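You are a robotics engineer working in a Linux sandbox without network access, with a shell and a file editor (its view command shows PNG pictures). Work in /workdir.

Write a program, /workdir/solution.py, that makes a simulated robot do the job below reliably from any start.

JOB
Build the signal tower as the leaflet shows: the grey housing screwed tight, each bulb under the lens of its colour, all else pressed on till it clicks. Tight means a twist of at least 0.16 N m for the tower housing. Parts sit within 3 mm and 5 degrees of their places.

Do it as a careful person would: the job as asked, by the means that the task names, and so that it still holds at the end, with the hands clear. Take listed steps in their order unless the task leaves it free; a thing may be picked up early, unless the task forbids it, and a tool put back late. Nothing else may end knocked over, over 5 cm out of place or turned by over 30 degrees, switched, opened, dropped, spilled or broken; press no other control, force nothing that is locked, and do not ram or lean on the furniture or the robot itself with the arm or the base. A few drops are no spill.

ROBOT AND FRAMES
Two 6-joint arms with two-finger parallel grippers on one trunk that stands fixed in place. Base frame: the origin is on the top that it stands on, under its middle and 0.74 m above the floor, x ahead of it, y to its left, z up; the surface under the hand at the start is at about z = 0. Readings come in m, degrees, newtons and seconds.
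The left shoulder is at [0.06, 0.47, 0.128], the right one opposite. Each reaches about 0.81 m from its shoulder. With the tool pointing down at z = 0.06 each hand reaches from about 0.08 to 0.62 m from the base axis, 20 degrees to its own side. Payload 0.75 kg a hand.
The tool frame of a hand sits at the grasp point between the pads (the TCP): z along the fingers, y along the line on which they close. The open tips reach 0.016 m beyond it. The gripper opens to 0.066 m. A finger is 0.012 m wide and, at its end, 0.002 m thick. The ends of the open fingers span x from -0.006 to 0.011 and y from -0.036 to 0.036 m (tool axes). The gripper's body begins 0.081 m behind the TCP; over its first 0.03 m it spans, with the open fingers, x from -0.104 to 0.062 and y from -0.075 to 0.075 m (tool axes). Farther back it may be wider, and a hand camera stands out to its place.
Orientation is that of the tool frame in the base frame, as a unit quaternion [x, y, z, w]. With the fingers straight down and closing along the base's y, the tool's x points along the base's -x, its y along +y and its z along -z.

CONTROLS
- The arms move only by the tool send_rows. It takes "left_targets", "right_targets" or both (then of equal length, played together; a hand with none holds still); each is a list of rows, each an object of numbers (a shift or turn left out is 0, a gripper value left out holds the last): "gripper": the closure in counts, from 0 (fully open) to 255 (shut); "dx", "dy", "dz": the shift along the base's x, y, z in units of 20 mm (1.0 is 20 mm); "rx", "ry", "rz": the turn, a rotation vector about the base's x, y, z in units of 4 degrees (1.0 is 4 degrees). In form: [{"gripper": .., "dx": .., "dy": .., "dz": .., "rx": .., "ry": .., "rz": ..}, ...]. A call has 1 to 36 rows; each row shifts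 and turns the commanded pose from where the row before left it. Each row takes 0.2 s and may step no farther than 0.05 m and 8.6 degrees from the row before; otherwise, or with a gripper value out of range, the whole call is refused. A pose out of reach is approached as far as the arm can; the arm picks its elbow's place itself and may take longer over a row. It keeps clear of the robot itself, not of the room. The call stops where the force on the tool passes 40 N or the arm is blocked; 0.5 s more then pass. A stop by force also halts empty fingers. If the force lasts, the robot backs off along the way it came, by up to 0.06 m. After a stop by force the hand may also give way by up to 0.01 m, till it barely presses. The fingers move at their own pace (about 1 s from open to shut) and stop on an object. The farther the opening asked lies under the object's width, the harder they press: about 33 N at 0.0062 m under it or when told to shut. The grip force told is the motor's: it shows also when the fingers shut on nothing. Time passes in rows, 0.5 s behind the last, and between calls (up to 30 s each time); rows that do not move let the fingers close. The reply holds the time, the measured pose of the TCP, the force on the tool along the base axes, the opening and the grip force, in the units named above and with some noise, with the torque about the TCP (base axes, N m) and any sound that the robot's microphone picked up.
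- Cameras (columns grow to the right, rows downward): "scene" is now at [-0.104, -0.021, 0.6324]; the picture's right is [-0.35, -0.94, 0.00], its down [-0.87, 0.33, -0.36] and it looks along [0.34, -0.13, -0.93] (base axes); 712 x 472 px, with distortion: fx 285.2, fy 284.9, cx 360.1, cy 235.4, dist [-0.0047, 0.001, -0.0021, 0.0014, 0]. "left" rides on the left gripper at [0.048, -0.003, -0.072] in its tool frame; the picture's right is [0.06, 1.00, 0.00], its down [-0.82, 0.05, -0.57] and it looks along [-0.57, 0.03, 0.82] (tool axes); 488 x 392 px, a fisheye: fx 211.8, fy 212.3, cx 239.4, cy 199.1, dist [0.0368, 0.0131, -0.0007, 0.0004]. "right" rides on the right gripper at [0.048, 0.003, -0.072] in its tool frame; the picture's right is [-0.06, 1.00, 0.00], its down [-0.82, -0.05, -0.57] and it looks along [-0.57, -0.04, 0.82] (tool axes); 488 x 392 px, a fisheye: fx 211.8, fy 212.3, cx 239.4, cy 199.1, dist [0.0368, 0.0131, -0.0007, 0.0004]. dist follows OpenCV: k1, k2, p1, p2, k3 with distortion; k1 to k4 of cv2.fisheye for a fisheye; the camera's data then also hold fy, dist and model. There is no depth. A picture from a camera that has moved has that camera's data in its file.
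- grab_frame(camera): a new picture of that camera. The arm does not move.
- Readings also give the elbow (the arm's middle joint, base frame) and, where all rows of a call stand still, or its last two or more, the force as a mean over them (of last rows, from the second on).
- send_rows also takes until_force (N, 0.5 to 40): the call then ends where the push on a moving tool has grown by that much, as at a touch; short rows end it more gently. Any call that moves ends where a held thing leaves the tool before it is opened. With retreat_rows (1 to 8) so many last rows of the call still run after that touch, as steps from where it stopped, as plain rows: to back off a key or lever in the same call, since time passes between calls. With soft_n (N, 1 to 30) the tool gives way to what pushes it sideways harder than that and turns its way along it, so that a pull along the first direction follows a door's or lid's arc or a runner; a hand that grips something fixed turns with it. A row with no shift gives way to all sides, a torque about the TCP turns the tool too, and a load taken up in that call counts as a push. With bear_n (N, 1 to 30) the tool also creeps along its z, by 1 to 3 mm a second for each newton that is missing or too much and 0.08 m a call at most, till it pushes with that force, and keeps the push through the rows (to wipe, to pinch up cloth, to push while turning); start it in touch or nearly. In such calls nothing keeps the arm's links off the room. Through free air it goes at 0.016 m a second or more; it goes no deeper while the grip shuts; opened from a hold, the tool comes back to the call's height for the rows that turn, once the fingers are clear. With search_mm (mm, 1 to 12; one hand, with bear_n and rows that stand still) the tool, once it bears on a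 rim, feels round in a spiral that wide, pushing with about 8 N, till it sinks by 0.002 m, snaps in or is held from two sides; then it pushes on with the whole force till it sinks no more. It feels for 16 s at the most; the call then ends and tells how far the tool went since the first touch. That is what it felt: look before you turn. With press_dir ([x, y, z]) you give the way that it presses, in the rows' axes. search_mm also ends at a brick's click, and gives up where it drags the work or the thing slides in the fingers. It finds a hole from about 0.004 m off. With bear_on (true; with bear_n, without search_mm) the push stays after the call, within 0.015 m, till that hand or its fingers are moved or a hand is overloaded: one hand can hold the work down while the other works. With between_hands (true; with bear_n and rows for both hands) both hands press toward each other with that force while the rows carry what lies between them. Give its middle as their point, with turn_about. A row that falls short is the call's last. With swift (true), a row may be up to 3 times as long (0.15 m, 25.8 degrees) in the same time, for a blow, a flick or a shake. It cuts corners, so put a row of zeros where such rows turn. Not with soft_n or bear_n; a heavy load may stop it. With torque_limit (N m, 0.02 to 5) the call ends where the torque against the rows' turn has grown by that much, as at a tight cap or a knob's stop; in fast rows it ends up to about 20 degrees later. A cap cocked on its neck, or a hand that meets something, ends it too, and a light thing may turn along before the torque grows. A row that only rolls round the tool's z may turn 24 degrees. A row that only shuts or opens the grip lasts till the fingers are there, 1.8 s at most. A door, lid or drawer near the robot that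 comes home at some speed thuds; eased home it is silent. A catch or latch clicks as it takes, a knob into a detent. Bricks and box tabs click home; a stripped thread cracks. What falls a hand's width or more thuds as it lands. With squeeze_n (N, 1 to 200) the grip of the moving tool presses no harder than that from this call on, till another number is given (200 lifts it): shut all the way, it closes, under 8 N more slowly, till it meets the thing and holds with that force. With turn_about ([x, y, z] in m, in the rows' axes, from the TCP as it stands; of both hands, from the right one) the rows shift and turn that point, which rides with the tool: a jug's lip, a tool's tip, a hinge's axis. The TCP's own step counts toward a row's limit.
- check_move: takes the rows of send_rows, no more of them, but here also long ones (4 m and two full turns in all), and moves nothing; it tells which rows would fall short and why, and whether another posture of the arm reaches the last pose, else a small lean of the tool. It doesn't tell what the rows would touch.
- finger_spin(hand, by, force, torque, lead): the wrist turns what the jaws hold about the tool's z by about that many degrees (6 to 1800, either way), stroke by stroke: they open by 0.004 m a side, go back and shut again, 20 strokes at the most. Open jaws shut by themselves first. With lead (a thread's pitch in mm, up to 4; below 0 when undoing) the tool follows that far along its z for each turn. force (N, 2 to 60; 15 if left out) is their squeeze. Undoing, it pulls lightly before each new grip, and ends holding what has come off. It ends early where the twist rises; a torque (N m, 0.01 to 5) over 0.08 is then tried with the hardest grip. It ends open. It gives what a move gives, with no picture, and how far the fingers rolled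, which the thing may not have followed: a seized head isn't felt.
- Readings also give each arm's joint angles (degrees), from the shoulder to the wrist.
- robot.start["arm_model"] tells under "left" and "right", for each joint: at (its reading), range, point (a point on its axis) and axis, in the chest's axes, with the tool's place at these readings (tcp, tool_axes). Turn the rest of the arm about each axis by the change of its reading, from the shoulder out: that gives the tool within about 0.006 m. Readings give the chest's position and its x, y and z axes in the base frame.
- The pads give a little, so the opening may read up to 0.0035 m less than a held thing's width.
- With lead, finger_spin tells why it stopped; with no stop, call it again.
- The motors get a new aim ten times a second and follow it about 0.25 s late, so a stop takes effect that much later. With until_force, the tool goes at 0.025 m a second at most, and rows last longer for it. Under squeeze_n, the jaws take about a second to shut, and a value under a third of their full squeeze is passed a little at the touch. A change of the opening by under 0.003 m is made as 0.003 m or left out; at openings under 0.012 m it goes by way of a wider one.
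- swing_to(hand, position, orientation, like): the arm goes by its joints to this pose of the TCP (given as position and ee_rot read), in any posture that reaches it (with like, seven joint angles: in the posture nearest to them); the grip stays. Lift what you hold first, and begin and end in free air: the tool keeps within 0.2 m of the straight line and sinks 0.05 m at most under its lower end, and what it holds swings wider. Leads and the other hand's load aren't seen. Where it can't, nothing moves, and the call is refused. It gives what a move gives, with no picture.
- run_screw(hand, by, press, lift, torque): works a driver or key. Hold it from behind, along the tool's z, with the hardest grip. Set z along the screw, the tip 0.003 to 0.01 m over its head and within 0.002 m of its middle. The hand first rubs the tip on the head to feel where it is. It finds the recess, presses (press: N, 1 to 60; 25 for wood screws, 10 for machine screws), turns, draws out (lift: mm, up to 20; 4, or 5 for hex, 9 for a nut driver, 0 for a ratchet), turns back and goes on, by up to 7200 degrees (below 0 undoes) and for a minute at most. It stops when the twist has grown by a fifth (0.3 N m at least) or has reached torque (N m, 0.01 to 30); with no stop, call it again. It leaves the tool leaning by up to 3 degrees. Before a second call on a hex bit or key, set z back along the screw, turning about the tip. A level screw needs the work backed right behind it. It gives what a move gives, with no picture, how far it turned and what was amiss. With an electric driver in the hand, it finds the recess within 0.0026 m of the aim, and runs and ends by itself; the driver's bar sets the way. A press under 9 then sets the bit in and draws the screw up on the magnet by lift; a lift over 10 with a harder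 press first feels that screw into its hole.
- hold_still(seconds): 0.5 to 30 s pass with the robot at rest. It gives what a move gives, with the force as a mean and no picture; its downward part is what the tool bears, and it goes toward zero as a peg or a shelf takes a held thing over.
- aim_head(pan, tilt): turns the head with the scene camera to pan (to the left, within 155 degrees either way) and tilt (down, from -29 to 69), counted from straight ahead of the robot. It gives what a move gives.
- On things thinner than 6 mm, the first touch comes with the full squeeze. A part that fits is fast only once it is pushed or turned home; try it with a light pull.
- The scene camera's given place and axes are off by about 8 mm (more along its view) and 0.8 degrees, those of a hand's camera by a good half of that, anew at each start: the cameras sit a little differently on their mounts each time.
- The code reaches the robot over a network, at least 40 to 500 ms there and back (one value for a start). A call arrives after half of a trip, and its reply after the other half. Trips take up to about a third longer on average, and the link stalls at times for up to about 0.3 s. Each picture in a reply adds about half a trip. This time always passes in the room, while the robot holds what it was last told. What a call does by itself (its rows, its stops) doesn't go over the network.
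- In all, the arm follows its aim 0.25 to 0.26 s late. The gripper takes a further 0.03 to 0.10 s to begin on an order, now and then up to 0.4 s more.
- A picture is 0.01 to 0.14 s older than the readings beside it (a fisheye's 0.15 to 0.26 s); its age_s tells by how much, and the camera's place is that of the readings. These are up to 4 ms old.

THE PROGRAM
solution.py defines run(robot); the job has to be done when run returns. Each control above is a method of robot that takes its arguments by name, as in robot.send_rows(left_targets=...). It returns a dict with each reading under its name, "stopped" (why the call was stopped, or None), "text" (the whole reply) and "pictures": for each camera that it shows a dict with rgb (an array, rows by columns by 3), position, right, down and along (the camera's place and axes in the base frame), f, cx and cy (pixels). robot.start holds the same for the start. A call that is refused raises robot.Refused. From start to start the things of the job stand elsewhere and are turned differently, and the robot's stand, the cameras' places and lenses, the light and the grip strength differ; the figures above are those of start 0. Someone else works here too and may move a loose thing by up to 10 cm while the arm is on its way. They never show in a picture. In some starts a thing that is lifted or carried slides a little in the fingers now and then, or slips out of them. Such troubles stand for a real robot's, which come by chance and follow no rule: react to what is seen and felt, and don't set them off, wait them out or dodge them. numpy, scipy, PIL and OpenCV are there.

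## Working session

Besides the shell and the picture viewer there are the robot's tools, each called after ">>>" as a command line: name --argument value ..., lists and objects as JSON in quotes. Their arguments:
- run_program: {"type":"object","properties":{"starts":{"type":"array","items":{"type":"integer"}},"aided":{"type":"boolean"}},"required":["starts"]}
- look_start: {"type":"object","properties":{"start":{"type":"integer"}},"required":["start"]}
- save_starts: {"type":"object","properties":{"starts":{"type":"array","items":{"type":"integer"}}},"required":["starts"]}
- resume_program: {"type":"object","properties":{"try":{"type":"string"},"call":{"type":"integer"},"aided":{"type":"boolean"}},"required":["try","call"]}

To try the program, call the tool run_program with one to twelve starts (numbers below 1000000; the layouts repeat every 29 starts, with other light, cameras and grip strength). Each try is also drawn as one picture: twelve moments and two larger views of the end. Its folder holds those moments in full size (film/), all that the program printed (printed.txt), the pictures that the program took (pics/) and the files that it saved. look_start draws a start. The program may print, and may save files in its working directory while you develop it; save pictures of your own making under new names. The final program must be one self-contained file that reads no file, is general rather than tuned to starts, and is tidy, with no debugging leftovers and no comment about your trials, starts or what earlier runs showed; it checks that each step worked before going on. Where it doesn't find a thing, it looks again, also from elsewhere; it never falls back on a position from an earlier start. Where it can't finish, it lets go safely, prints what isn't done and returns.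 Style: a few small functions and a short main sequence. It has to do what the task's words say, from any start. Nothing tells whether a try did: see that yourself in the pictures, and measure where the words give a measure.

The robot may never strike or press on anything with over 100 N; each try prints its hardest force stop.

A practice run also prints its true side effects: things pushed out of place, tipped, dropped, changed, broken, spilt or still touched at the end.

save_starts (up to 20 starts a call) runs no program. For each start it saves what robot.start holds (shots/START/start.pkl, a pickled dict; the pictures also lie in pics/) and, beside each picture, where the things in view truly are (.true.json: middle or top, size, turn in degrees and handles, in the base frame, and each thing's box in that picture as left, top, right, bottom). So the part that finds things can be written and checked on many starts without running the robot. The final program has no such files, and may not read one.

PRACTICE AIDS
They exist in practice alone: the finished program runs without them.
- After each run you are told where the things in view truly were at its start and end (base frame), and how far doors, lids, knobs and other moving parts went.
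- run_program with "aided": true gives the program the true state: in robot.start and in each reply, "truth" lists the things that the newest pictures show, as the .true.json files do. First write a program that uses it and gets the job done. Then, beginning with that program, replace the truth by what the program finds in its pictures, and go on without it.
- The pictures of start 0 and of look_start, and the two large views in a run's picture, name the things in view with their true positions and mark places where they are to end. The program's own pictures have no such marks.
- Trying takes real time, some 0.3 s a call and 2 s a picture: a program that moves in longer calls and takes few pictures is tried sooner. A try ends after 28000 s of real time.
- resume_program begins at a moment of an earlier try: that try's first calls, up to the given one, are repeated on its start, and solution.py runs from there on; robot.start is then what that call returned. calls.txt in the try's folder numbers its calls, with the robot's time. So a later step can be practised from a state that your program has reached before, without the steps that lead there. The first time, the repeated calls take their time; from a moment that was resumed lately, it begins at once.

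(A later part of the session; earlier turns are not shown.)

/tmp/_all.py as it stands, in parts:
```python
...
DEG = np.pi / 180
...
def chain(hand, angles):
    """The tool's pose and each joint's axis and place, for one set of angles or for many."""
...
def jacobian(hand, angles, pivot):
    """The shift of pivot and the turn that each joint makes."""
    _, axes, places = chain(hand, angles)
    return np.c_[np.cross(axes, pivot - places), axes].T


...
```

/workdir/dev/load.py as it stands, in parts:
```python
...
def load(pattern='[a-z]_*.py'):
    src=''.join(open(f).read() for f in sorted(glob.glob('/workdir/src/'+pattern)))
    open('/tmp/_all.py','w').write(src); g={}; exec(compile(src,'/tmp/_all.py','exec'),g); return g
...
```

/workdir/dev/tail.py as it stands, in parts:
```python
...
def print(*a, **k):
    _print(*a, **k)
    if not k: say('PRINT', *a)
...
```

```bash
cd /workdir; cat > dev/o.sh <<'EOF'
#!/bin/bash
sed -E 's/stopped in row [0-9]+ \(\w+ hand\): //; s/, .press_dir.: \[0, 0, -1\]//' $(ls -d /workdir/runs/${1}*|tail -1)/out.txt
EOF
chmod +x dev/o.sh; dev/o.sh 018 | cut -c1-240
```

```text
  #308 t505 r 4r feel_to<run  F [ 4.5 16.6  7.4] Tz -0.03 w 48.6 
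      at [-0.1 -2.9  4.3] [-0.4 -0.1 -0.1] feel_to 
   FEET feel housing:22/0 green lens:62/1 yellow lens:102/1 red lens:142/1 buzzer:182/1 cover:213/0
  #310 t508 r 10r run<_run_code {'bear_n': 8, 'soft_n': 1} F [ 4.2 15.  12.1] Tz 0.00 w 48.6 
      at [-0.3 -3.3  3.2] [ 1.4 -0.4 -0.3] mean [3.98, 14.8, 10.41] T [0.8 0.3 0. ]
   FEET bear 8 housing:22/0 green lens:62/0 yellow lens:102/0 red lens:142/1 buzzer:182/0 cover:211/2
  #312 t510 r 10r run<_run_code {'bear_n': 15, 'soft_n': 1} F [ 3.5  9.2 19.4] Tz -0.02 w 48.6 
      at [-0.5 -4.5  0.8] [ 3.  -1.  -0.2] mean [2.85, 11.48, 16.74] T [-2.   0.8 -0.2]
   FEET bear 15 housing:22/0 green lens:62/2 yellow lens:102/2 red lens:142/2 buzzer:182/2 cover:208/4
  #314 t513 r 10r run<_run_code {'bear_n': 22, 'soft_n': 1} F [ 2.8  8.8 28.6] Tz -0.01 w 48.6  heard: snap
      at [ 1.6 -4.7 -1.1] [ 4.7 -1.9  0.1] mean [2.39, 8.32, 24.93] T [-2.7 -0.6 -0.1]
   FEET bear 22 housing:22/0 green lens:62/2 yellow lens:102/2 red lens:142/2 buzzer:182/2 cover:208/2
e: [2.8, 8.8, 28.6]
right_mean force: [2.39, 8.32, 24.93]
right_torque: [-0.27, -0.06, -0.01]
right_gripper_width: 0.0486
right_gripper_force: 32.7
right_joint angles: [75.8, 24.3, 0.0, 58.6, -9.6, 80.7, -148.6]
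right_elbow: [0.104, -0.2981, 0.3771]
right joints allow a turn about the tool's z of: [320.0, -20.0]
chest position: [0.0, -0.0001, 0.1279]
chest axes: [[1.0, 0.0, 0.0002], [0.0, 1.0, 0.0], [-0.0002, 0.0, 1.0]]
head pan, tilt: [0.1, 64.9]
heard: snap
stops so far: 2, the hardest at 47 N
  #316 t515 r 3r run<_run_code  F [ 2.4  9.3 28.1] Tz 0.00 w 48.6 
      at [ 1.7 -4.7 -1.1] [ 4.9 -2.   0.1] mean [3.07, 8.85, 28.16] T [-1.9 -0.8  0. ]
  #317 t517 r 8r run<_run_code {'bear_n': 3, 'soft_n': 1, 'press_dir': [0, 0, 1]} F [-2.1 -6.5 -1.1] Tz 0.00 w 48.6 
      at [-0.8 -5.5  0.2] [ 2.8 -0.6 -0.3] mean [-1.38, -6.71, 5.32] T [ 1.1 -2.2  0. ]
   FEET pull housing:22/0 green lens:63/2 yellow lens:103/2 red lens:143/2 buzzer:183/2 cover:209/2
  #319 t520 r 10r run<_run_code {'bear_n': 22, 'soft_n': 1} F [ 2.   3.5 24.4] Tz 0.01 w 48.6 
      at [ 1.9 -4.3 -1.7] [ 5.5 -1.9 -0.2] mean [2.02, 6.12, 19.91] T [ 1.1 -2.5  0.1]
   FEET bear housing:22/0 green lens:62/2 yellow lens:102/2 red lens:142/2 buzzer:182/2 cover:208/2
  #321 t521 r 1r grip<<module>  F [0.9 0.8 2.5] Tz 0.06 w 65.5 
      at [  0.3  -5.  -28.2] [ 2.2 -0.3 -0.6] mean [0.89, 1.25, 7.58] T [ 1.8 -0.8  0.6]
   FEET open housing:22/0 green lens:63/0 yellow lens:103/0 red lens:144/0 buzzer:184/0 cover:210/0
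```

```bash
cd /workdir; cat > dev/t_raw.py <<'EOF'
import sys; sys.path.insert(0,'/workdir/dev'); from show import *
run=sys.argv[1]; lo,hi=eval(sys.argv[2]); J=eval(sys.argv[3])
M=pickle.load(open(glob.glob(f'runs/{run}*/moves.pkl')[0],'rb'))
for m in M:
    if not lo<=m['n']<=hi: continue
    Jm=jacobian(m['hand'],m['q'],chain(m['hand'],m['q'])[0].p); tau=-Jm.T@np.r_[m['F'],m['T']]
    s=''
    for j in J:
        p=m['pulse'][0][j] if m['pulse'] else np.nan
        s+=' | q%d %.2f mv%+5.2f pls%+5.2f cmd%+5.2f tau%+5.1f'%(j+1,m['q'][j]/DEG,(m['q'][j]-m['q0'][j])/DEG,(p-m['q'][j])/DEG,(m['cmd'][j]-m['q'][j])/DEG,tau[j])
    print(m['n'],m['who'][:5],m['rows'],s)
EOF
python3 dev/t_raw.py 016 "287,309" "[1,2,4]"; python3 dev/t_raw.py 016 "242,253" "[1,2,4]"
```

```text
287 follo 18  | q2 -24.34 mv-46.24 pls-1.68 cmd-1.08 tau -0.3 | q3 109.39 mv+56.11 pls+0.14 cmd-0.23 tau +0.1 | q5 94.63 mv-12.56 pls-0.04 cmd+0.29 tau +0.4
288 follo 14  | q2 1.82 mv+26.84 pls-0.27 cmd-1.18 tau -0.7 | q3 116.35 mv+6.25 pls-0.10 cmd-0.69 tau -1.9 | q5 78.74 mv-17.69 pls-0.20 cmd+0.04 tau -0.5
290 follo 7  | q2 5.95 mv+4.30 pls+0.08 cmd-0.77 tau -0.6 | q3 120.61 mv+4.13 pls+0.04 cmd-0.50 tau -1.0 | q5 69.91 mv-8.70 pls-0.43 cmd-0.21 tau -0.1
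292 follo 6  | q2 10.09 mv+4.27 pls-0.36 cmd-1.28 tau -0.6 | q3 122.19 mv+1.43 pls+0.39 cmd-0.17 tau -0.7 | q5 64.36 mv-5.41 pls-0.46 cmd-0.18 tau +0.1
293 follo 3  | q2 9.74 mv-0.35 pls-1.88 cmd-1.04 tau -0.7 | q3 122.59 mv+0.41 pls+0.27 cmd-0.40 tau -0.1 | q5 64.04 mv-0.32 pls-0.22 cmd+0.09 tau +0.4
295 grip 1  | q2 9.69 mv+0.06 pls +nan cmd-1.00 tau -0.1 | q3 122.57 mv-0.09 pls +nan cmd-0.38 tau -0.9 | q5 64.17 mv+0.12 pls +nan cmd-0.06 tau -0.3
296 follo 8  | q2 0.99 mv-8.71 pls-1.66 cmd-0.82 tau -0.5 | q3 116.42 mv-6.15 pls-0.87 cmd-0.22 tau -0.9 | q5 78.61 mv+14.44 pls+0.22 cmd-0.02 tau -0.0
298 follo 31  | q2 21.00 mv+20.07 pls+0.10 cmd-0.90 tau -1.2 | q3 50.46 mv-66.02 pls-1.17 cmd-0.57 tau -1.2 | q5 97.46 mv+18.87 pls+0.35 cmd+0.10 tau -0.4
299 follo 6  | q2 18.78 mv-2.22 pls-1.74 cmd-0.65 tau -1.0 | q3 60.61 mv+10.15 pls-0.95 cmd-1.59 tau -0.5 | q5 89.75 mv-7.71 pls+0.55 cmd+0.83 tau +0.1
301 follo 7  | q2 32.75 mv+13.99 pls+0.45 cmd-0.53 tau -2.7 | q3 36.88 mv-23.69 pls-1.66 cmd-1.49 tau -3.1 | q5 99.11 mv+9.33 pls+0.31 cmd+0.35 tau -2.0
302 follo 4  | q2 31.09 mv-1.67 pls-1.87 cmd-0.88 tau -0.9 | q3 43.68 mv+6.80 pls-1.30 cmd-1.47 tau -0.4 | q5 94.17 mv-4.94 pls+0.57 cmd+0.53 tau +0.2
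304 follo 3  | q2 31.21 mv-0.03 pls-2.18 cmd-1.24 tau -2.0 | q3 43.63 mv+0.21 pls-0.32 cmd-0.32 tau -2.5 | q5 93.73 mv-0.49 pls+0.12 cmd+0.03 tau -1.5
305 follo 3  | q2 31.11 mv-0.10 pls-2.15 cmd-1.18 tau +1.4 | q3 43.84 mv+0.21 pls-0.16 cmd-0.33 tau +2.8 | q5 93.31 mv-0.42 pls+0.34 cmd+0.33 tau +2.2
306 follo 3  | q2 31.19 mv+0.08 pls-2.26 cmd-1.27 tau -1.9 | q3 43.44 mv-0.40 pls+0.52 cmd+0.24 tau -3.1 | q5 93.95 mv+0.64 pls-0.31 cmd-0.27 tau -2.2
307 follo 4  | q2 31.02 mv-0.16 pls-2.14 cmd-1.13 tau +0.8 | q3 44.56 mv+1.12 pls-0.14 cmd-0.63 tau +2.0 | q5 93.18 mv-0.77 pls+0.61 cmd+0.31 tau +1.7
308 feel_ 4  | q2 29.75 mv-1.28 pls-1.60 cmd-1.60 tau +2.6 | q3 47.58 mv+3.02 pls-0.24 cmd-0.24 tau +4.7 | q5 91.36 mv-1.82 pls+0.22 cmd+0.22 tau +3.4
309 press 4  | q2 29.52 mv-0.22 pls +nan cmd-0.91 tau +1.4 | q3 47.90 mv+0.32 pls +nan cmd-0.79 tau +2.8 | q5 91.11 mv-0.25 pls +nan cmd+0.44 tau +2.0
242 follo 39  | q2 27.94 mv+23.69 pls+0.06 cmd-1.11 tau +0.2 | q3 45.43 mv-63.90 pls-1.67 cmd-1.17 tau +0.9 | q5 111.69 mv+50.41 pls+0.07 cmd+0.54 tau +0.9
243 follo 6  | q2 25.96 mv-1.98 pls-2.43 cmd-1.17 tau -1.9 | q3 54.89 mv+9.46 pls-0.67 cmd-1.27 tau -2.3 | q5 104.44 mv-7.25 pls+0.26 cmd+0.72 tau -0.9
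245 follo 7  | q2 21.64 mv-4.61 pls-2.70 cmd-1.55 tau -0.3 | q3 61.73 mv+7.27 pls-0.30 cmd-0.72 tau +0.7 | q5 100.61 mv-4.27 pls-0.08 cmd+0.31 tau +0.8
246 follo 6  | q2 20.70 mv-0.94 pls-2.56 cmd-1.31 tau -0.7 | q3 70.05 mv+8.32 pls-0.20 cmd-0.71 tau -0.5 | q5 92.82 mv-7.79 pls+0.07 cmd+0.55 tau +0.1
248 follo 4  | q2 20.59 mv-0.31 pls-2.37 cmd-1.15 tau -1.0 | q3 71.20 mv+1.40 pls-0.45 cmd-1.01 tau -1.3 | q5 92.21 mv-0.97 pls-0.01 cmd+0.44 tau -0.4
249 follo 3  | q2 20.71 mv+0.12 pls-0.03 cmd-1.18 tau -0.2 | q3 70.83 mv-0.36 pls-1.24 cmd-0.76 tau +0.5 | q5 92.00 mv-0.21 pls+0.13 cmd+0.62 tau +0.7
250 follo 3  | q2 20.64 mv-0.07 pls+0.11 cmd-1.08 tau -1.1 | q3 71.50 mv+0.66 pls-0.91 cmd-1.36 tau -1.8 | q5 92.40 mv+0.40 pls+0.71 cmd+0.28 tau -1.0
251 follo 4  | q2 20.96 mv+0.32 pls-0.11 cmd-1.35 tau -1.5 | q3 70.87 mv-0.62 pls-1.18 cmd-0.96 tau -2.3 | q5 92.18 mv-0.22 pls+0.05 cmd+0.38 tau -0.9
252 feel_ 5  | q2 20.44 mv-0.52 pls-1.40 cmd-1.40 tau +2.9 | q3 72.09 mv+1.22 pls-0.23 cmd-0.23 tau +4.0 | q5 90.42 mv-1.76 pls+0.08 cmd+0.08 tau +1.4
253 press 4  | q2 20.42 mv-0.02 pls +nan cmd-1.22 tau -0.9 | q3 72.11 mv+0.01 pls +nan cmd-1.03 tau -0.8 | q5 90.42 mv+0.01 pls +nan cmd+0.39 tau -0.1
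```

```bash
cd /workdir && ls && wc -l src/*.py dev/*.py && cat mk.sh && cat src/a_base.py src/c_kinematics.py
```

```text
__pycache__
dev
mk.sh
out.txt
pics
runs
shots
solution.py
src
start0
v
   158 src/a_base.py
   284 src/b_vision.py
    91 src/c_kinematics.py
   243 src/d_map.py
   123 src/e_survey.py
   199 src/f_plan.py
   167 src/g_arm.py
   141 src/h_bench.py
   230 src/i_job.py
    58 dev/an1.py
    26 dev/an2.py
    19 dev/e1.py
    29 dev/e2.py
    28 dev/e3.py
    21 dev/e4.py
    17 dev/e5.py
    14 dev/e6.py
    14 dev/e7.py
    56 dev/fing.py
    76 dev/fit0.py
    65 dev/fit1.py
    44 dev/geo.py
    23 dev/geo2.py
    20 dev/kin0.py
    55 dev/lib0.py
    17 dev/load.py
    18 dev/mont.py
     6 dev/plot.py
    56 dev/replay.py
    21 dev/show.py
    53 dev/t_cal.py
    14 dev/t_crop.py
    26 dev/t_ekf.py
    15 dev/t_k.py
    63 dev/t_kin.py
     8 dev/t_lag.py
    13 dev/t_leaf.py
    11 dev/t_mount.py
    41 dev/t_plan.py
    11 dev/t_raw.py
    35 dev/t_resid.py
    16 dev/t_stiff.py
    23 dev/t_survey.py
    30 dev/t_tight.py
    11 dev/t_tight2.py
    16 dev/t_tight3.py
     8 dev/t_tight4.py
     4 dev/t_var.py
    17 dev/t_zoom.py
   134 dev/tail.py
    34 dev/x1.py
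    45 dev/x2.py
    12 dev/x3.py
    16 dev/x4.py
  2975 total
#!/bin/bash
cd /workdir; cat src/[a-z]_*.py "$@" > solution.py; python3 -m py_compile solution.py && wc -l solution.py
"""Builds the signal tower: housing, three bulbs under their lenses, buzzer, cover.

The head camera finds the parts. Each hand camera calibrates its own arm against the fingers and
the things on the table, and then guides every grasp and every fit. Lengths are in metres and
angles in radians, except in the tables of shapes, which are in millimetres.
"""
import itertools
from collections import namedtuple
from contextlib import suppress
from functools import cache, cached_property

import cv2
import numpy as np
from scipy.spatial.transform import Rotation

MM = 0.001
DEG = np.pi / 180
UP = np.array([0.0, 0.0, 1.0])


class Trouble(Exception):
    """A step did not work."""


class Moved(Trouble):
    """A part is not where it was last seen."""


# ---------------------------------------------------------------- geometry

def unit(v):
    return v / (np.linalg.norm(v, axis=-1, keepdims=True) + 1e-12)


def turn(vector):
    return cv2.Rodrigues(np.array(vector, float))[0]


def turn_vector(matrix):
    return Rotation.from_matrix(matrix).as_rotvec()


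def wrap(angle):
    return (angle + np.pi) % (2 * np.pi) - np.pi


def bearing(v):
    return np.arctan2(v[1], v[0])


def apart(a, b):
    """Distance over the table."""
    return np.hypot(a[0] - b[0], a[1] - b[1])


def grid(*axes):
    return np.stack(np.meshgrid(*axes), -1).reshape(-1, len(axes))


class Pose:
    """A place p and the axes R; pose @ x carries a pose or points into the outer frame."""

    def __init__(self, p=(0, 0, 0), R=np.eye(3)):
        self.p, self.R = np.array(p, float), np.array(R, float)

    def __matmul__(self, other):
        if isinstance(other, Pose):
            return Pose(self @ other.p, self.R @ other.R)
        return np.asarray(other) @ self.R.T + self.p

    @property
    def inv(self):
        return Pose(-self.p @ self.R, self.R.T)

    @property
    def axis(self):
        return self.R[:, 2]

    def moved(self, shift, rotation=(0, 0, 0)):
        return Pose(self.p + shift, turn(rotation) @ self.R)

    def step_to(self, other):
        return np.r_[other.p - self.p, turn_vector(other.R @ self.R.T)]

    def toward(self, other, share):
        step = self.step_to(other) * share
        return self.moved(step[:3], step[3:])


# ---------------------------------------------------------------- the parts

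# Colours are relative to that of the table top.
COLOURS = {
    "table": (1.0, 1.0, 1.0), "red": (1.15, 0.25, 0.25), "green": (0.2, 0.7, 0.3),
    "yellow": (1.3, 0.95, 0.2), "grey": (0.52, 0.48, 0.53), "black": (0.37, 0.33, 0.35),
    "brass": (0.9, 0.6, 0.25), "white": (1.45, 1.3, 1.35), "ivory": (1.16, 1.02, 1.04),
    "steel": (1.1, 1.03, 1.08), "wood": (1.45, 1.08, 0.75),
}

# A cylinder about the part's axis or about (x, y); a ball where low equals high.
Solid = namedtuple("Solid", "colour radius low high x y", defaults=(0, 0))


def module_shape(colour):
    return [Solid(colour, 25, 0.5, 39.8), Solid("black", 21, 39.8, 44.3),
            Solid("brass", 8.85, 44.9, 45), Solid("black", 6.1, 45, 45.1)]


def bulb_shape(colour):
    return [Solid("steel", 5, 0.1, 7.2), Solid("white", 8, 7.2, 18.8),
            Solid(colour, 7.9, 18.8, 26.5), Solid(colour, 7.9, 26.5, 26.5)]


SHAPES = {
    "base": [Solid("steel", 40, 0, 7), Solid("steel", 11, 7, 22), Solid("steel", 6, 22, 30)]
            + [Solid("black", 4.8, 8, 11, 31 * np.cos(a), 31 * np.sin(a))
               for a in np.arange(3) * 120 * DEG],
    "housing": module_shape("grey"),
    "buzzer": [Solid("black", 24.9, 0.2, 25.7), Solid("black", 21, 25.7, 30.3)],
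    "cover": [Solid("ivory", 24.7, 1.5, 15.4), Solid("white", 24.7, 15.4, 16)],
}
for _colour in ("green", "yellow", "red"):
    SHAPES[_colour + " lens"] = module_shape(_colour)
    SHAPES[_colour + " bulb"] = bulb_shape(_colour)


def is_bulb(name):
    return name.endswith("bulb")


@cache
def height_of(name):
    return max(s.high + s.radius * (s.low == s.high) for s in SHAPES[name]) * MM


@cache
def radius_of(name):
    return max(s.radius for s in SHAPES[name]) * MM


def middle_of(name, pose):
    return pose.p + pose.axis * height_of(name) / 2


def standing(place):
    return Pose([place[0], place[1], 0])


def upside_down(name, place):
    return Pose([place[0], place[1], height_of(name)], np.diag([1.0, -1, -1]))


def lying(name, place, heading):
    """The part on its side, with its middle over place and its top end toward heading."""
    R = turn(UP * heading) @ turn([0, np.pi / 2, 0])
    return Pose([place[0], place[1], radius_of(name)] - R[:, 2] * height_of(name) / 2, R)




# ---------------------------------------------------------------- the arms' build

SHOULDERS = {"left": np.array([0.06, 0.47, 0.128]), "right": np.array([0.06, -0.47, 0.128])}
JOINT_AXES = np.eye(3)[[2, 1, 1, 0, 1, 0]]
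LINKS = np.array([[0, 0, 0], [60, 0, 300], [200, 0, 0], [100, 0, 0], [105, 0, 0], [95, 0, 0]]) * MM
TOOL_AXES = np.array([[0, 0, 1.0], [0, 1, 0], [-1, 0, 0]])
JOINT_LIMITS = np.array([[-120, -70, 24, -135, 18, -167], [120, 66, 150, 135, 119, 167]]) * DEG
OPEN = 0.066
GRIP = np.array([3, 0, 11]) * MM

# Balls (x, y, z, radius; tool axes) that fill one finger, with y from its pad, and half the hand.
FINGER_BALLS = np.array([[3, 1, 11, 4], [2, 3, 0, 7], [0, 7, -14, 11], [0, 11, -31, 15],
                         [0, 16, -52, 21], [18, 20, -70, 17], [-18, 20, -70, 17]]) * MM
HAND_BALLS = np.array([[0, 52, -92, 23], [0, 20, -100, 30], [48, 0, -78, 16], [40, 0, -100, 22],
                       [-50, 0, -105, 22], [-83, 6, -103, 22], [0, 12, -135, 33],
                       [0, 0, -170, 36], [0, 0, -205, 42]]) * MM


def turns(vectors):
    flat = Rotation.from_rotvec(np.reshape(vectors, (-1, 3))).as_matrix()
    return flat.reshape(np.shape(vectors) + (3,))


def chain(hand, angles):
    """The tool's pose and each joint's axis and place, for one set of angles or for many."""
    steps = turns((angles - [0, 0, np.pi / 2, 0, 0, 0])[..., None] * JOINT_AXES)
    R, p = np.eye(3), SHOULDERS[hand] + 0 * angles[..., :3]
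    axes, places = [], []
    for joint in range(6):
        R = R @ steps[..., joint, :, :]
        axes.append(R @ JOINT_AXES[joint])
        places.append(p)
        p = p + R @ LINKS[joint]
    return Pose(p, R @ TOOL_AXES), np.stack(axes, -2), np.stack(places, -2)


def angles_for(hand, tool):
    """The joint angles for one tool pose or for many; out of reach, the arm is stretched."""
    x, y, z = np.moveaxis(tool.p - 0.2 * tool.R[..., 2] - SHOULDERS[hand], -1, 0)
    upper, fore, crank = np.hypot(0.06, 0.3), 0.3, np.arctan2(0.06, 0.3)
    bend = np.arccos(np.clip((x * x + y * y + z * z - upper ** 2 - fore ** 2) / (2 * upper * fore), -1, 1))
    waist = np.arctan2(y, x)
    lean = np.arctan2(np.hypot(x, y), z) - np.arctan2(fore * np.sin(bend), upper + fore * np.cos(bend))
    forearm = turns(waist[..., None] * UP) @ turns((lean + bend - np.pi / 2)[..., None] * [0, 1, 0])
    M = np.swapaxes(forearm, -1, -2) @ tool.R @ TOOL_AXES.T
    return np.stack([waist, lean - crank, bend + crank, np.arctan2(M[..., 1, 0], -M[..., 2, 0]),
                     np.arccos(np.clip(M[..., 0, 0], -1, 1)),
                     np.arctan2(M[..., 0, 1], M[..., 0, 2])], -1)


def jacobian(hand, angles, pivot):
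    """The shift of pivot and the turn that each joint makes."""
    _, axes, places = chain(hand, angles)
    return np.c_[np.cross(axes, pivot - places), axes].T


def joint_room(angles):
    return np.minimum(angles - JOINT_LIMITS[0], JOINT_LIMITS[1] - angles).min(-1)


def joint_lag(hand, angles):
    """How far each joint rests short of its aim for its weight, and by friction either way."""
    reach = apart(chain(hand, angles)[2][4], SHOULDERS[hand])
    return (np.array([0, 0.1 - 3.0 * reach, -0.35, 0, 0, 0]) * DEG,
            np.array([0.2, 0.3 + 2.05 * reach, 0.43, 0.25, 0.35, 0.3]) * DEG)


def tool_reading(reply, hand):
    return Pose(reply[hand + "_position"], Rotation.from_quat(reply[hand + "_ee_rot"]).as_matrix())


def arm_balls(hand, angles, opening=OPEN, load=()):
    """Centres (postures by balls by 3) and radii of balls that fill the arm and its load."""
    half = np.vstack([FINGER_BALLS + [0, opening / 2, 0, 0], HAND_BALLS])
    balls = np.vstack([half, half[half[:, 1] > 0] * [1, -1, 1, 1], *load])
    tool, _, places = chain(hand, np.atleast_2d(angles))
    centres = tool.p[:, None] + balls[:, :3] @ np.swapaxes(tool.R, -1, -2)
    forearm = places[:, [2]] + np.linspace(0, 0.8, 5)[:, None] * (places[:, [4]] - places[:, [2]])
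    return np.concatenate([centres, forearm], 1), np.r_[balls[:, 3], np.full(5, 0.048)]


def gap_to(posts, centres, radii):
    """The least gap between balls and posts (x, y, radius, low, high), for each posture."""
    x, y, z = np.moveaxis(centres[..., None].astype(np.float32), -2, 0)
    px, py, radius, low, high = posts.T.astype(np.float32)
    side = np.sqrt((x - px) ** 2 + (y - py) ** 2) - radius
    above = np.maximum(z - high, low - z)
    gap = np.sqrt(np.maximum(side, 0) ** 2 + np.maximum(above, 0) ** 2)
    return (gap.min(-1) - radii).min(-1)
```

```bash
cd /workdir && cat src/g_arm.py
```

```text
# ---------------------------------------------------------------- moving an arm

ROW_KEYS = ("dx", "dy", "dz", "rx", "ry", "rz")
ROW_UNITS = np.array([0.02] * 3 + [4 * DEG] * 3)
STIFFNESS = np.array([60, 150, 120, 20, 35, 10])

# How unsure are each joint's sag and friction, and the command that a stop leaves behind.
LAG_SPREAD = np.repeat([0.25 * DEG, 0.2 * DEG, 0], 6)
STOP_SPREAD = np.r_[np.zeros(12), [0.004] * 3, [1.2 * DEG] * 3]


def rows_for(step, most=8.4 * DEG):
    count = int(max(np.linalg.norm(step[:3]) / 0.048, np.linalg.norm(step[3:]) / most)) + 1
    return [dict(zip(ROW_KEYS, (step / count / ROW_UNITS).tolist())) for _ in range(count)]


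def paced(hand, path, stride):
    """Joint angles along a fine path, a row apart, closer together at both ends."""
    tools = chain(hand, path)[0]
    turned = Rotation.from_matrix(tools.R[1:] @ np.swapaxes(tools.R[:-1], 1, 2)).magnitude()
    rows = np.maximum(np.linalg.norm(np.diff(tools.p, axis=0), axis=1) / stride, turned / (7.8 * DEG))
    rows = np.r_[0, np.cumsum(rows + 1e-9)]
    marks = [rows[-1]]
    if rows[-1] > 1.2:
        marks = [*np.linspace(0.5, rows[-1] - 0.6, int(rows[-1] - 1.1) + 2), rows[-1] - 0.15, rows[-1]]
    elif rows[-1] > 0.15:
        marks = [0.75 * rows[-1], rows[-1]]
    return np.array([np.interp(marks, rows, joint) for joint in path.T]).T


class Arm:
    """Drives one arm to true poses, making up for the map's joint errors, its sag and friction."""

    def __init__(self, robot, world, hand):
        self.robot, self.world, self.hand, self.reply = robot, world, hand, robot.start
        self.trim, self.doubt = np.zeros((2, 6)), np.diag(LAG_SPREAD ** 2)
        self.heard = ""
        self.resync()

    def reading(self, name):
        return np.array(self.reply[f"{self.hand}_{name}"])

    @property
    def tool(self):
        return self.world.tool(self.hand)

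    @property
    def angles(self):
        return angles_for(self.hand, self.tool)

    @property
    def opening(self):
        return float(self.reading("gripper_width"))

    def holds(self, name):
        return abs(self.opening - 2 * radius_of(name)) < 0.005

    def resync(self):
        angles = self.world.angles[self.hand]
        self.command = chain(self.hand, angles + joint_lag(self.hand, angles)[0])[0]
        self.doubt += np.diag(STOP_SPREAD ** 2)

    def send(self, rows, **options):
        """Plays rows; gives why they were stopped, if they were."""
        for first in range(0, len(rows), 36):
            self.reply = self.robot.send_rows(**{self.hand + "_targets": rows[first:first + 36]}, **options)
            self.world.angles[self.hand] = angles_for(self.hand, tool_reading(self.reply, self.hand))
            self.heard += "".join(line for line in self.reply["text"].splitlines() if "heard" in line)
            if self.reply["stopped"]:
                self.resync()
                return self.reply["stopped"]
        return None

    def rows_to(self, aims):
        """Rows that carry the command through the given joint aims."""
        rows = []
        for aim in aims:
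            pose = chain(self.hand, self.world.reading_for(self.hand, chain(self.hand, aim)[0]))[0]
            rows += rows_for(self.command.step_to(pose))
            self.command = pose
        return rows

    def aim(self, angles, way=0):
        """The aim that brings the joints to these angles, each moving that way (-1 to 1)."""
        sag, friction = joint_lag(self.hand, angles) + self.trim
        return angles + sag + way * friction

    def learn_lag(self, travel, way, short):
        """A Kalman filter puts what a move fell short down to sag, friction and a lost command."""
        kept = np.exp(-0.02 - np.linalg.norm(travel))
        fading = np.where(LAG_SPREAD > 0, kept, 1)
        self.doubt = np.outer(fading, fading) * self.doubt + np.diag((1 - fading ** 2) * LAG_SPREAD ** 2)
        moved = abs(way) == 1
        slopes = np.c_[np.eye(6), np.diag(way), np.linalg.inv(jacobian(self.hand, self.angles, self.tool.p))][moved]
        noise = np.eye(moved.sum()) * ((0.05 + 0.2 * (1 - kept)) * DEG) ** 2
        gain = self.doubt @ slopes.T @ np.linalg.inv(slopes @ self.doubt @ slopes.T + noise)
        change = (gain @ short[moved]).reshape(3, 6)
        self.doubt -= gain @ slopes @ self.doubt
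        self.trim = np.clip(self.trim + change[:2], -0.8 * DEG, 0.8 * DEG)
        self.command = self.command.moved(*-change[2].reshape(2, 3))

    def line_to(self, tool):
        poses = [self.tool.toward(tool, share) for share in np.linspace(0, 1, 12)]
        return angles_for(self.hand, Pose([pose.p for pose in poses], [pose.R for pose in poses]))

    def aims_along(self, paths, stride):
        steps = np.vstack([self.angles, *(paced(self.hand, path, stride) for path in paths)])
        ways = np.clip(np.diff(steps, axis=0) / (0.01 * DEG), -1, 1)
        return [self.aim(angles, way) for angles, way in zip(steps[1:], ways)], ways[-1]

    def follow(self, paths, opening=None, stride=0.034):
        """Moves along paths in free air and leaves the joints at ease."""
        start, goal = self.angles, paths[-1][-1]
        aims, way = self.aims_along(paths, stride)
        rows = self.rows_to([*aims, aims[-1], self.aim(goal)])
        if opening is not None:
            rows[0]["gripper"] = 255 * (1 - opening / OPEN)
        stopped = self.send(rows)
        short = goal - self.angles
        if stopped or abs(short).max() > 6 * DEG:
            raise Trouble(stopped or f"the {self.hand} arm fell short")
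        if abs(self.reading("wrist_force")[2]) < 7:
            self.learn_lag(goal - start, way, short)

    def move(self, tool, opening=None):
        self.follow([self.line_to(tool)], opening, 0.02)

    def settle(self, tool, within):
        for _ in range(4):
            miss = self.tool.step_to(tool)
            if np.linalg.norm(miss[:3]) < within and np.linalg.norm(miss[3:]) < 1.2 * DEG:
                return
            self.move(tool)

    def rise(self, height, opening=None):
        self.move(self.tool.moved(UP * height), opening)

    def grip(self, opening, squeeze=200):
        self.send([{"gripper": 255 * (1 - opening / OPEN)}], squeeze_n=squeeze)

    def roll(self, angle, first_rows=(), **options):
        """Turns the hand about its own axis."""
        step = np.r_[0, 0, 0, self.command.axis * angle]
        self.command = self.command.moved(0, step[3:])
        return self.send([*first_rows, *rows_for(step, 23 * DEG)], **options)

    def feel_to(self, tool):
        """Creeps toward a pose; the soft joints give way to what stops the hand."""
        self.send(self.rows_to(self.aims_along([self.line_to(tool)], 0.004)[0]))

    def press(self, force):
        """Bears straight down, by aiming each joint as far as it yields to that force."""
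        torques = -force * jacobian(self.hand, self.angles, self.tool.p)[2]
        now, goal = angles_for(self.hand, self.command), self.aim(self.angles) + torques / STIFFNESS
        now += self.angles - self.world.angles[self.hand]
        self.send(self.rows_to(np.linspace(now, goal, 5)[1:]))

    def seek_hole(self):
        """Lets the robot feel round for the hole; a stop at a touch then tells where it aims."""
        self.relax()
        if not self.send([{}] * 3, bear_n=25, search_mm=5, press_dir=[0, 0, -1]):
            self.send([{"dz": -0.1}] * 8, until_force=1)

    def relax(self):
        self.press(0)
```

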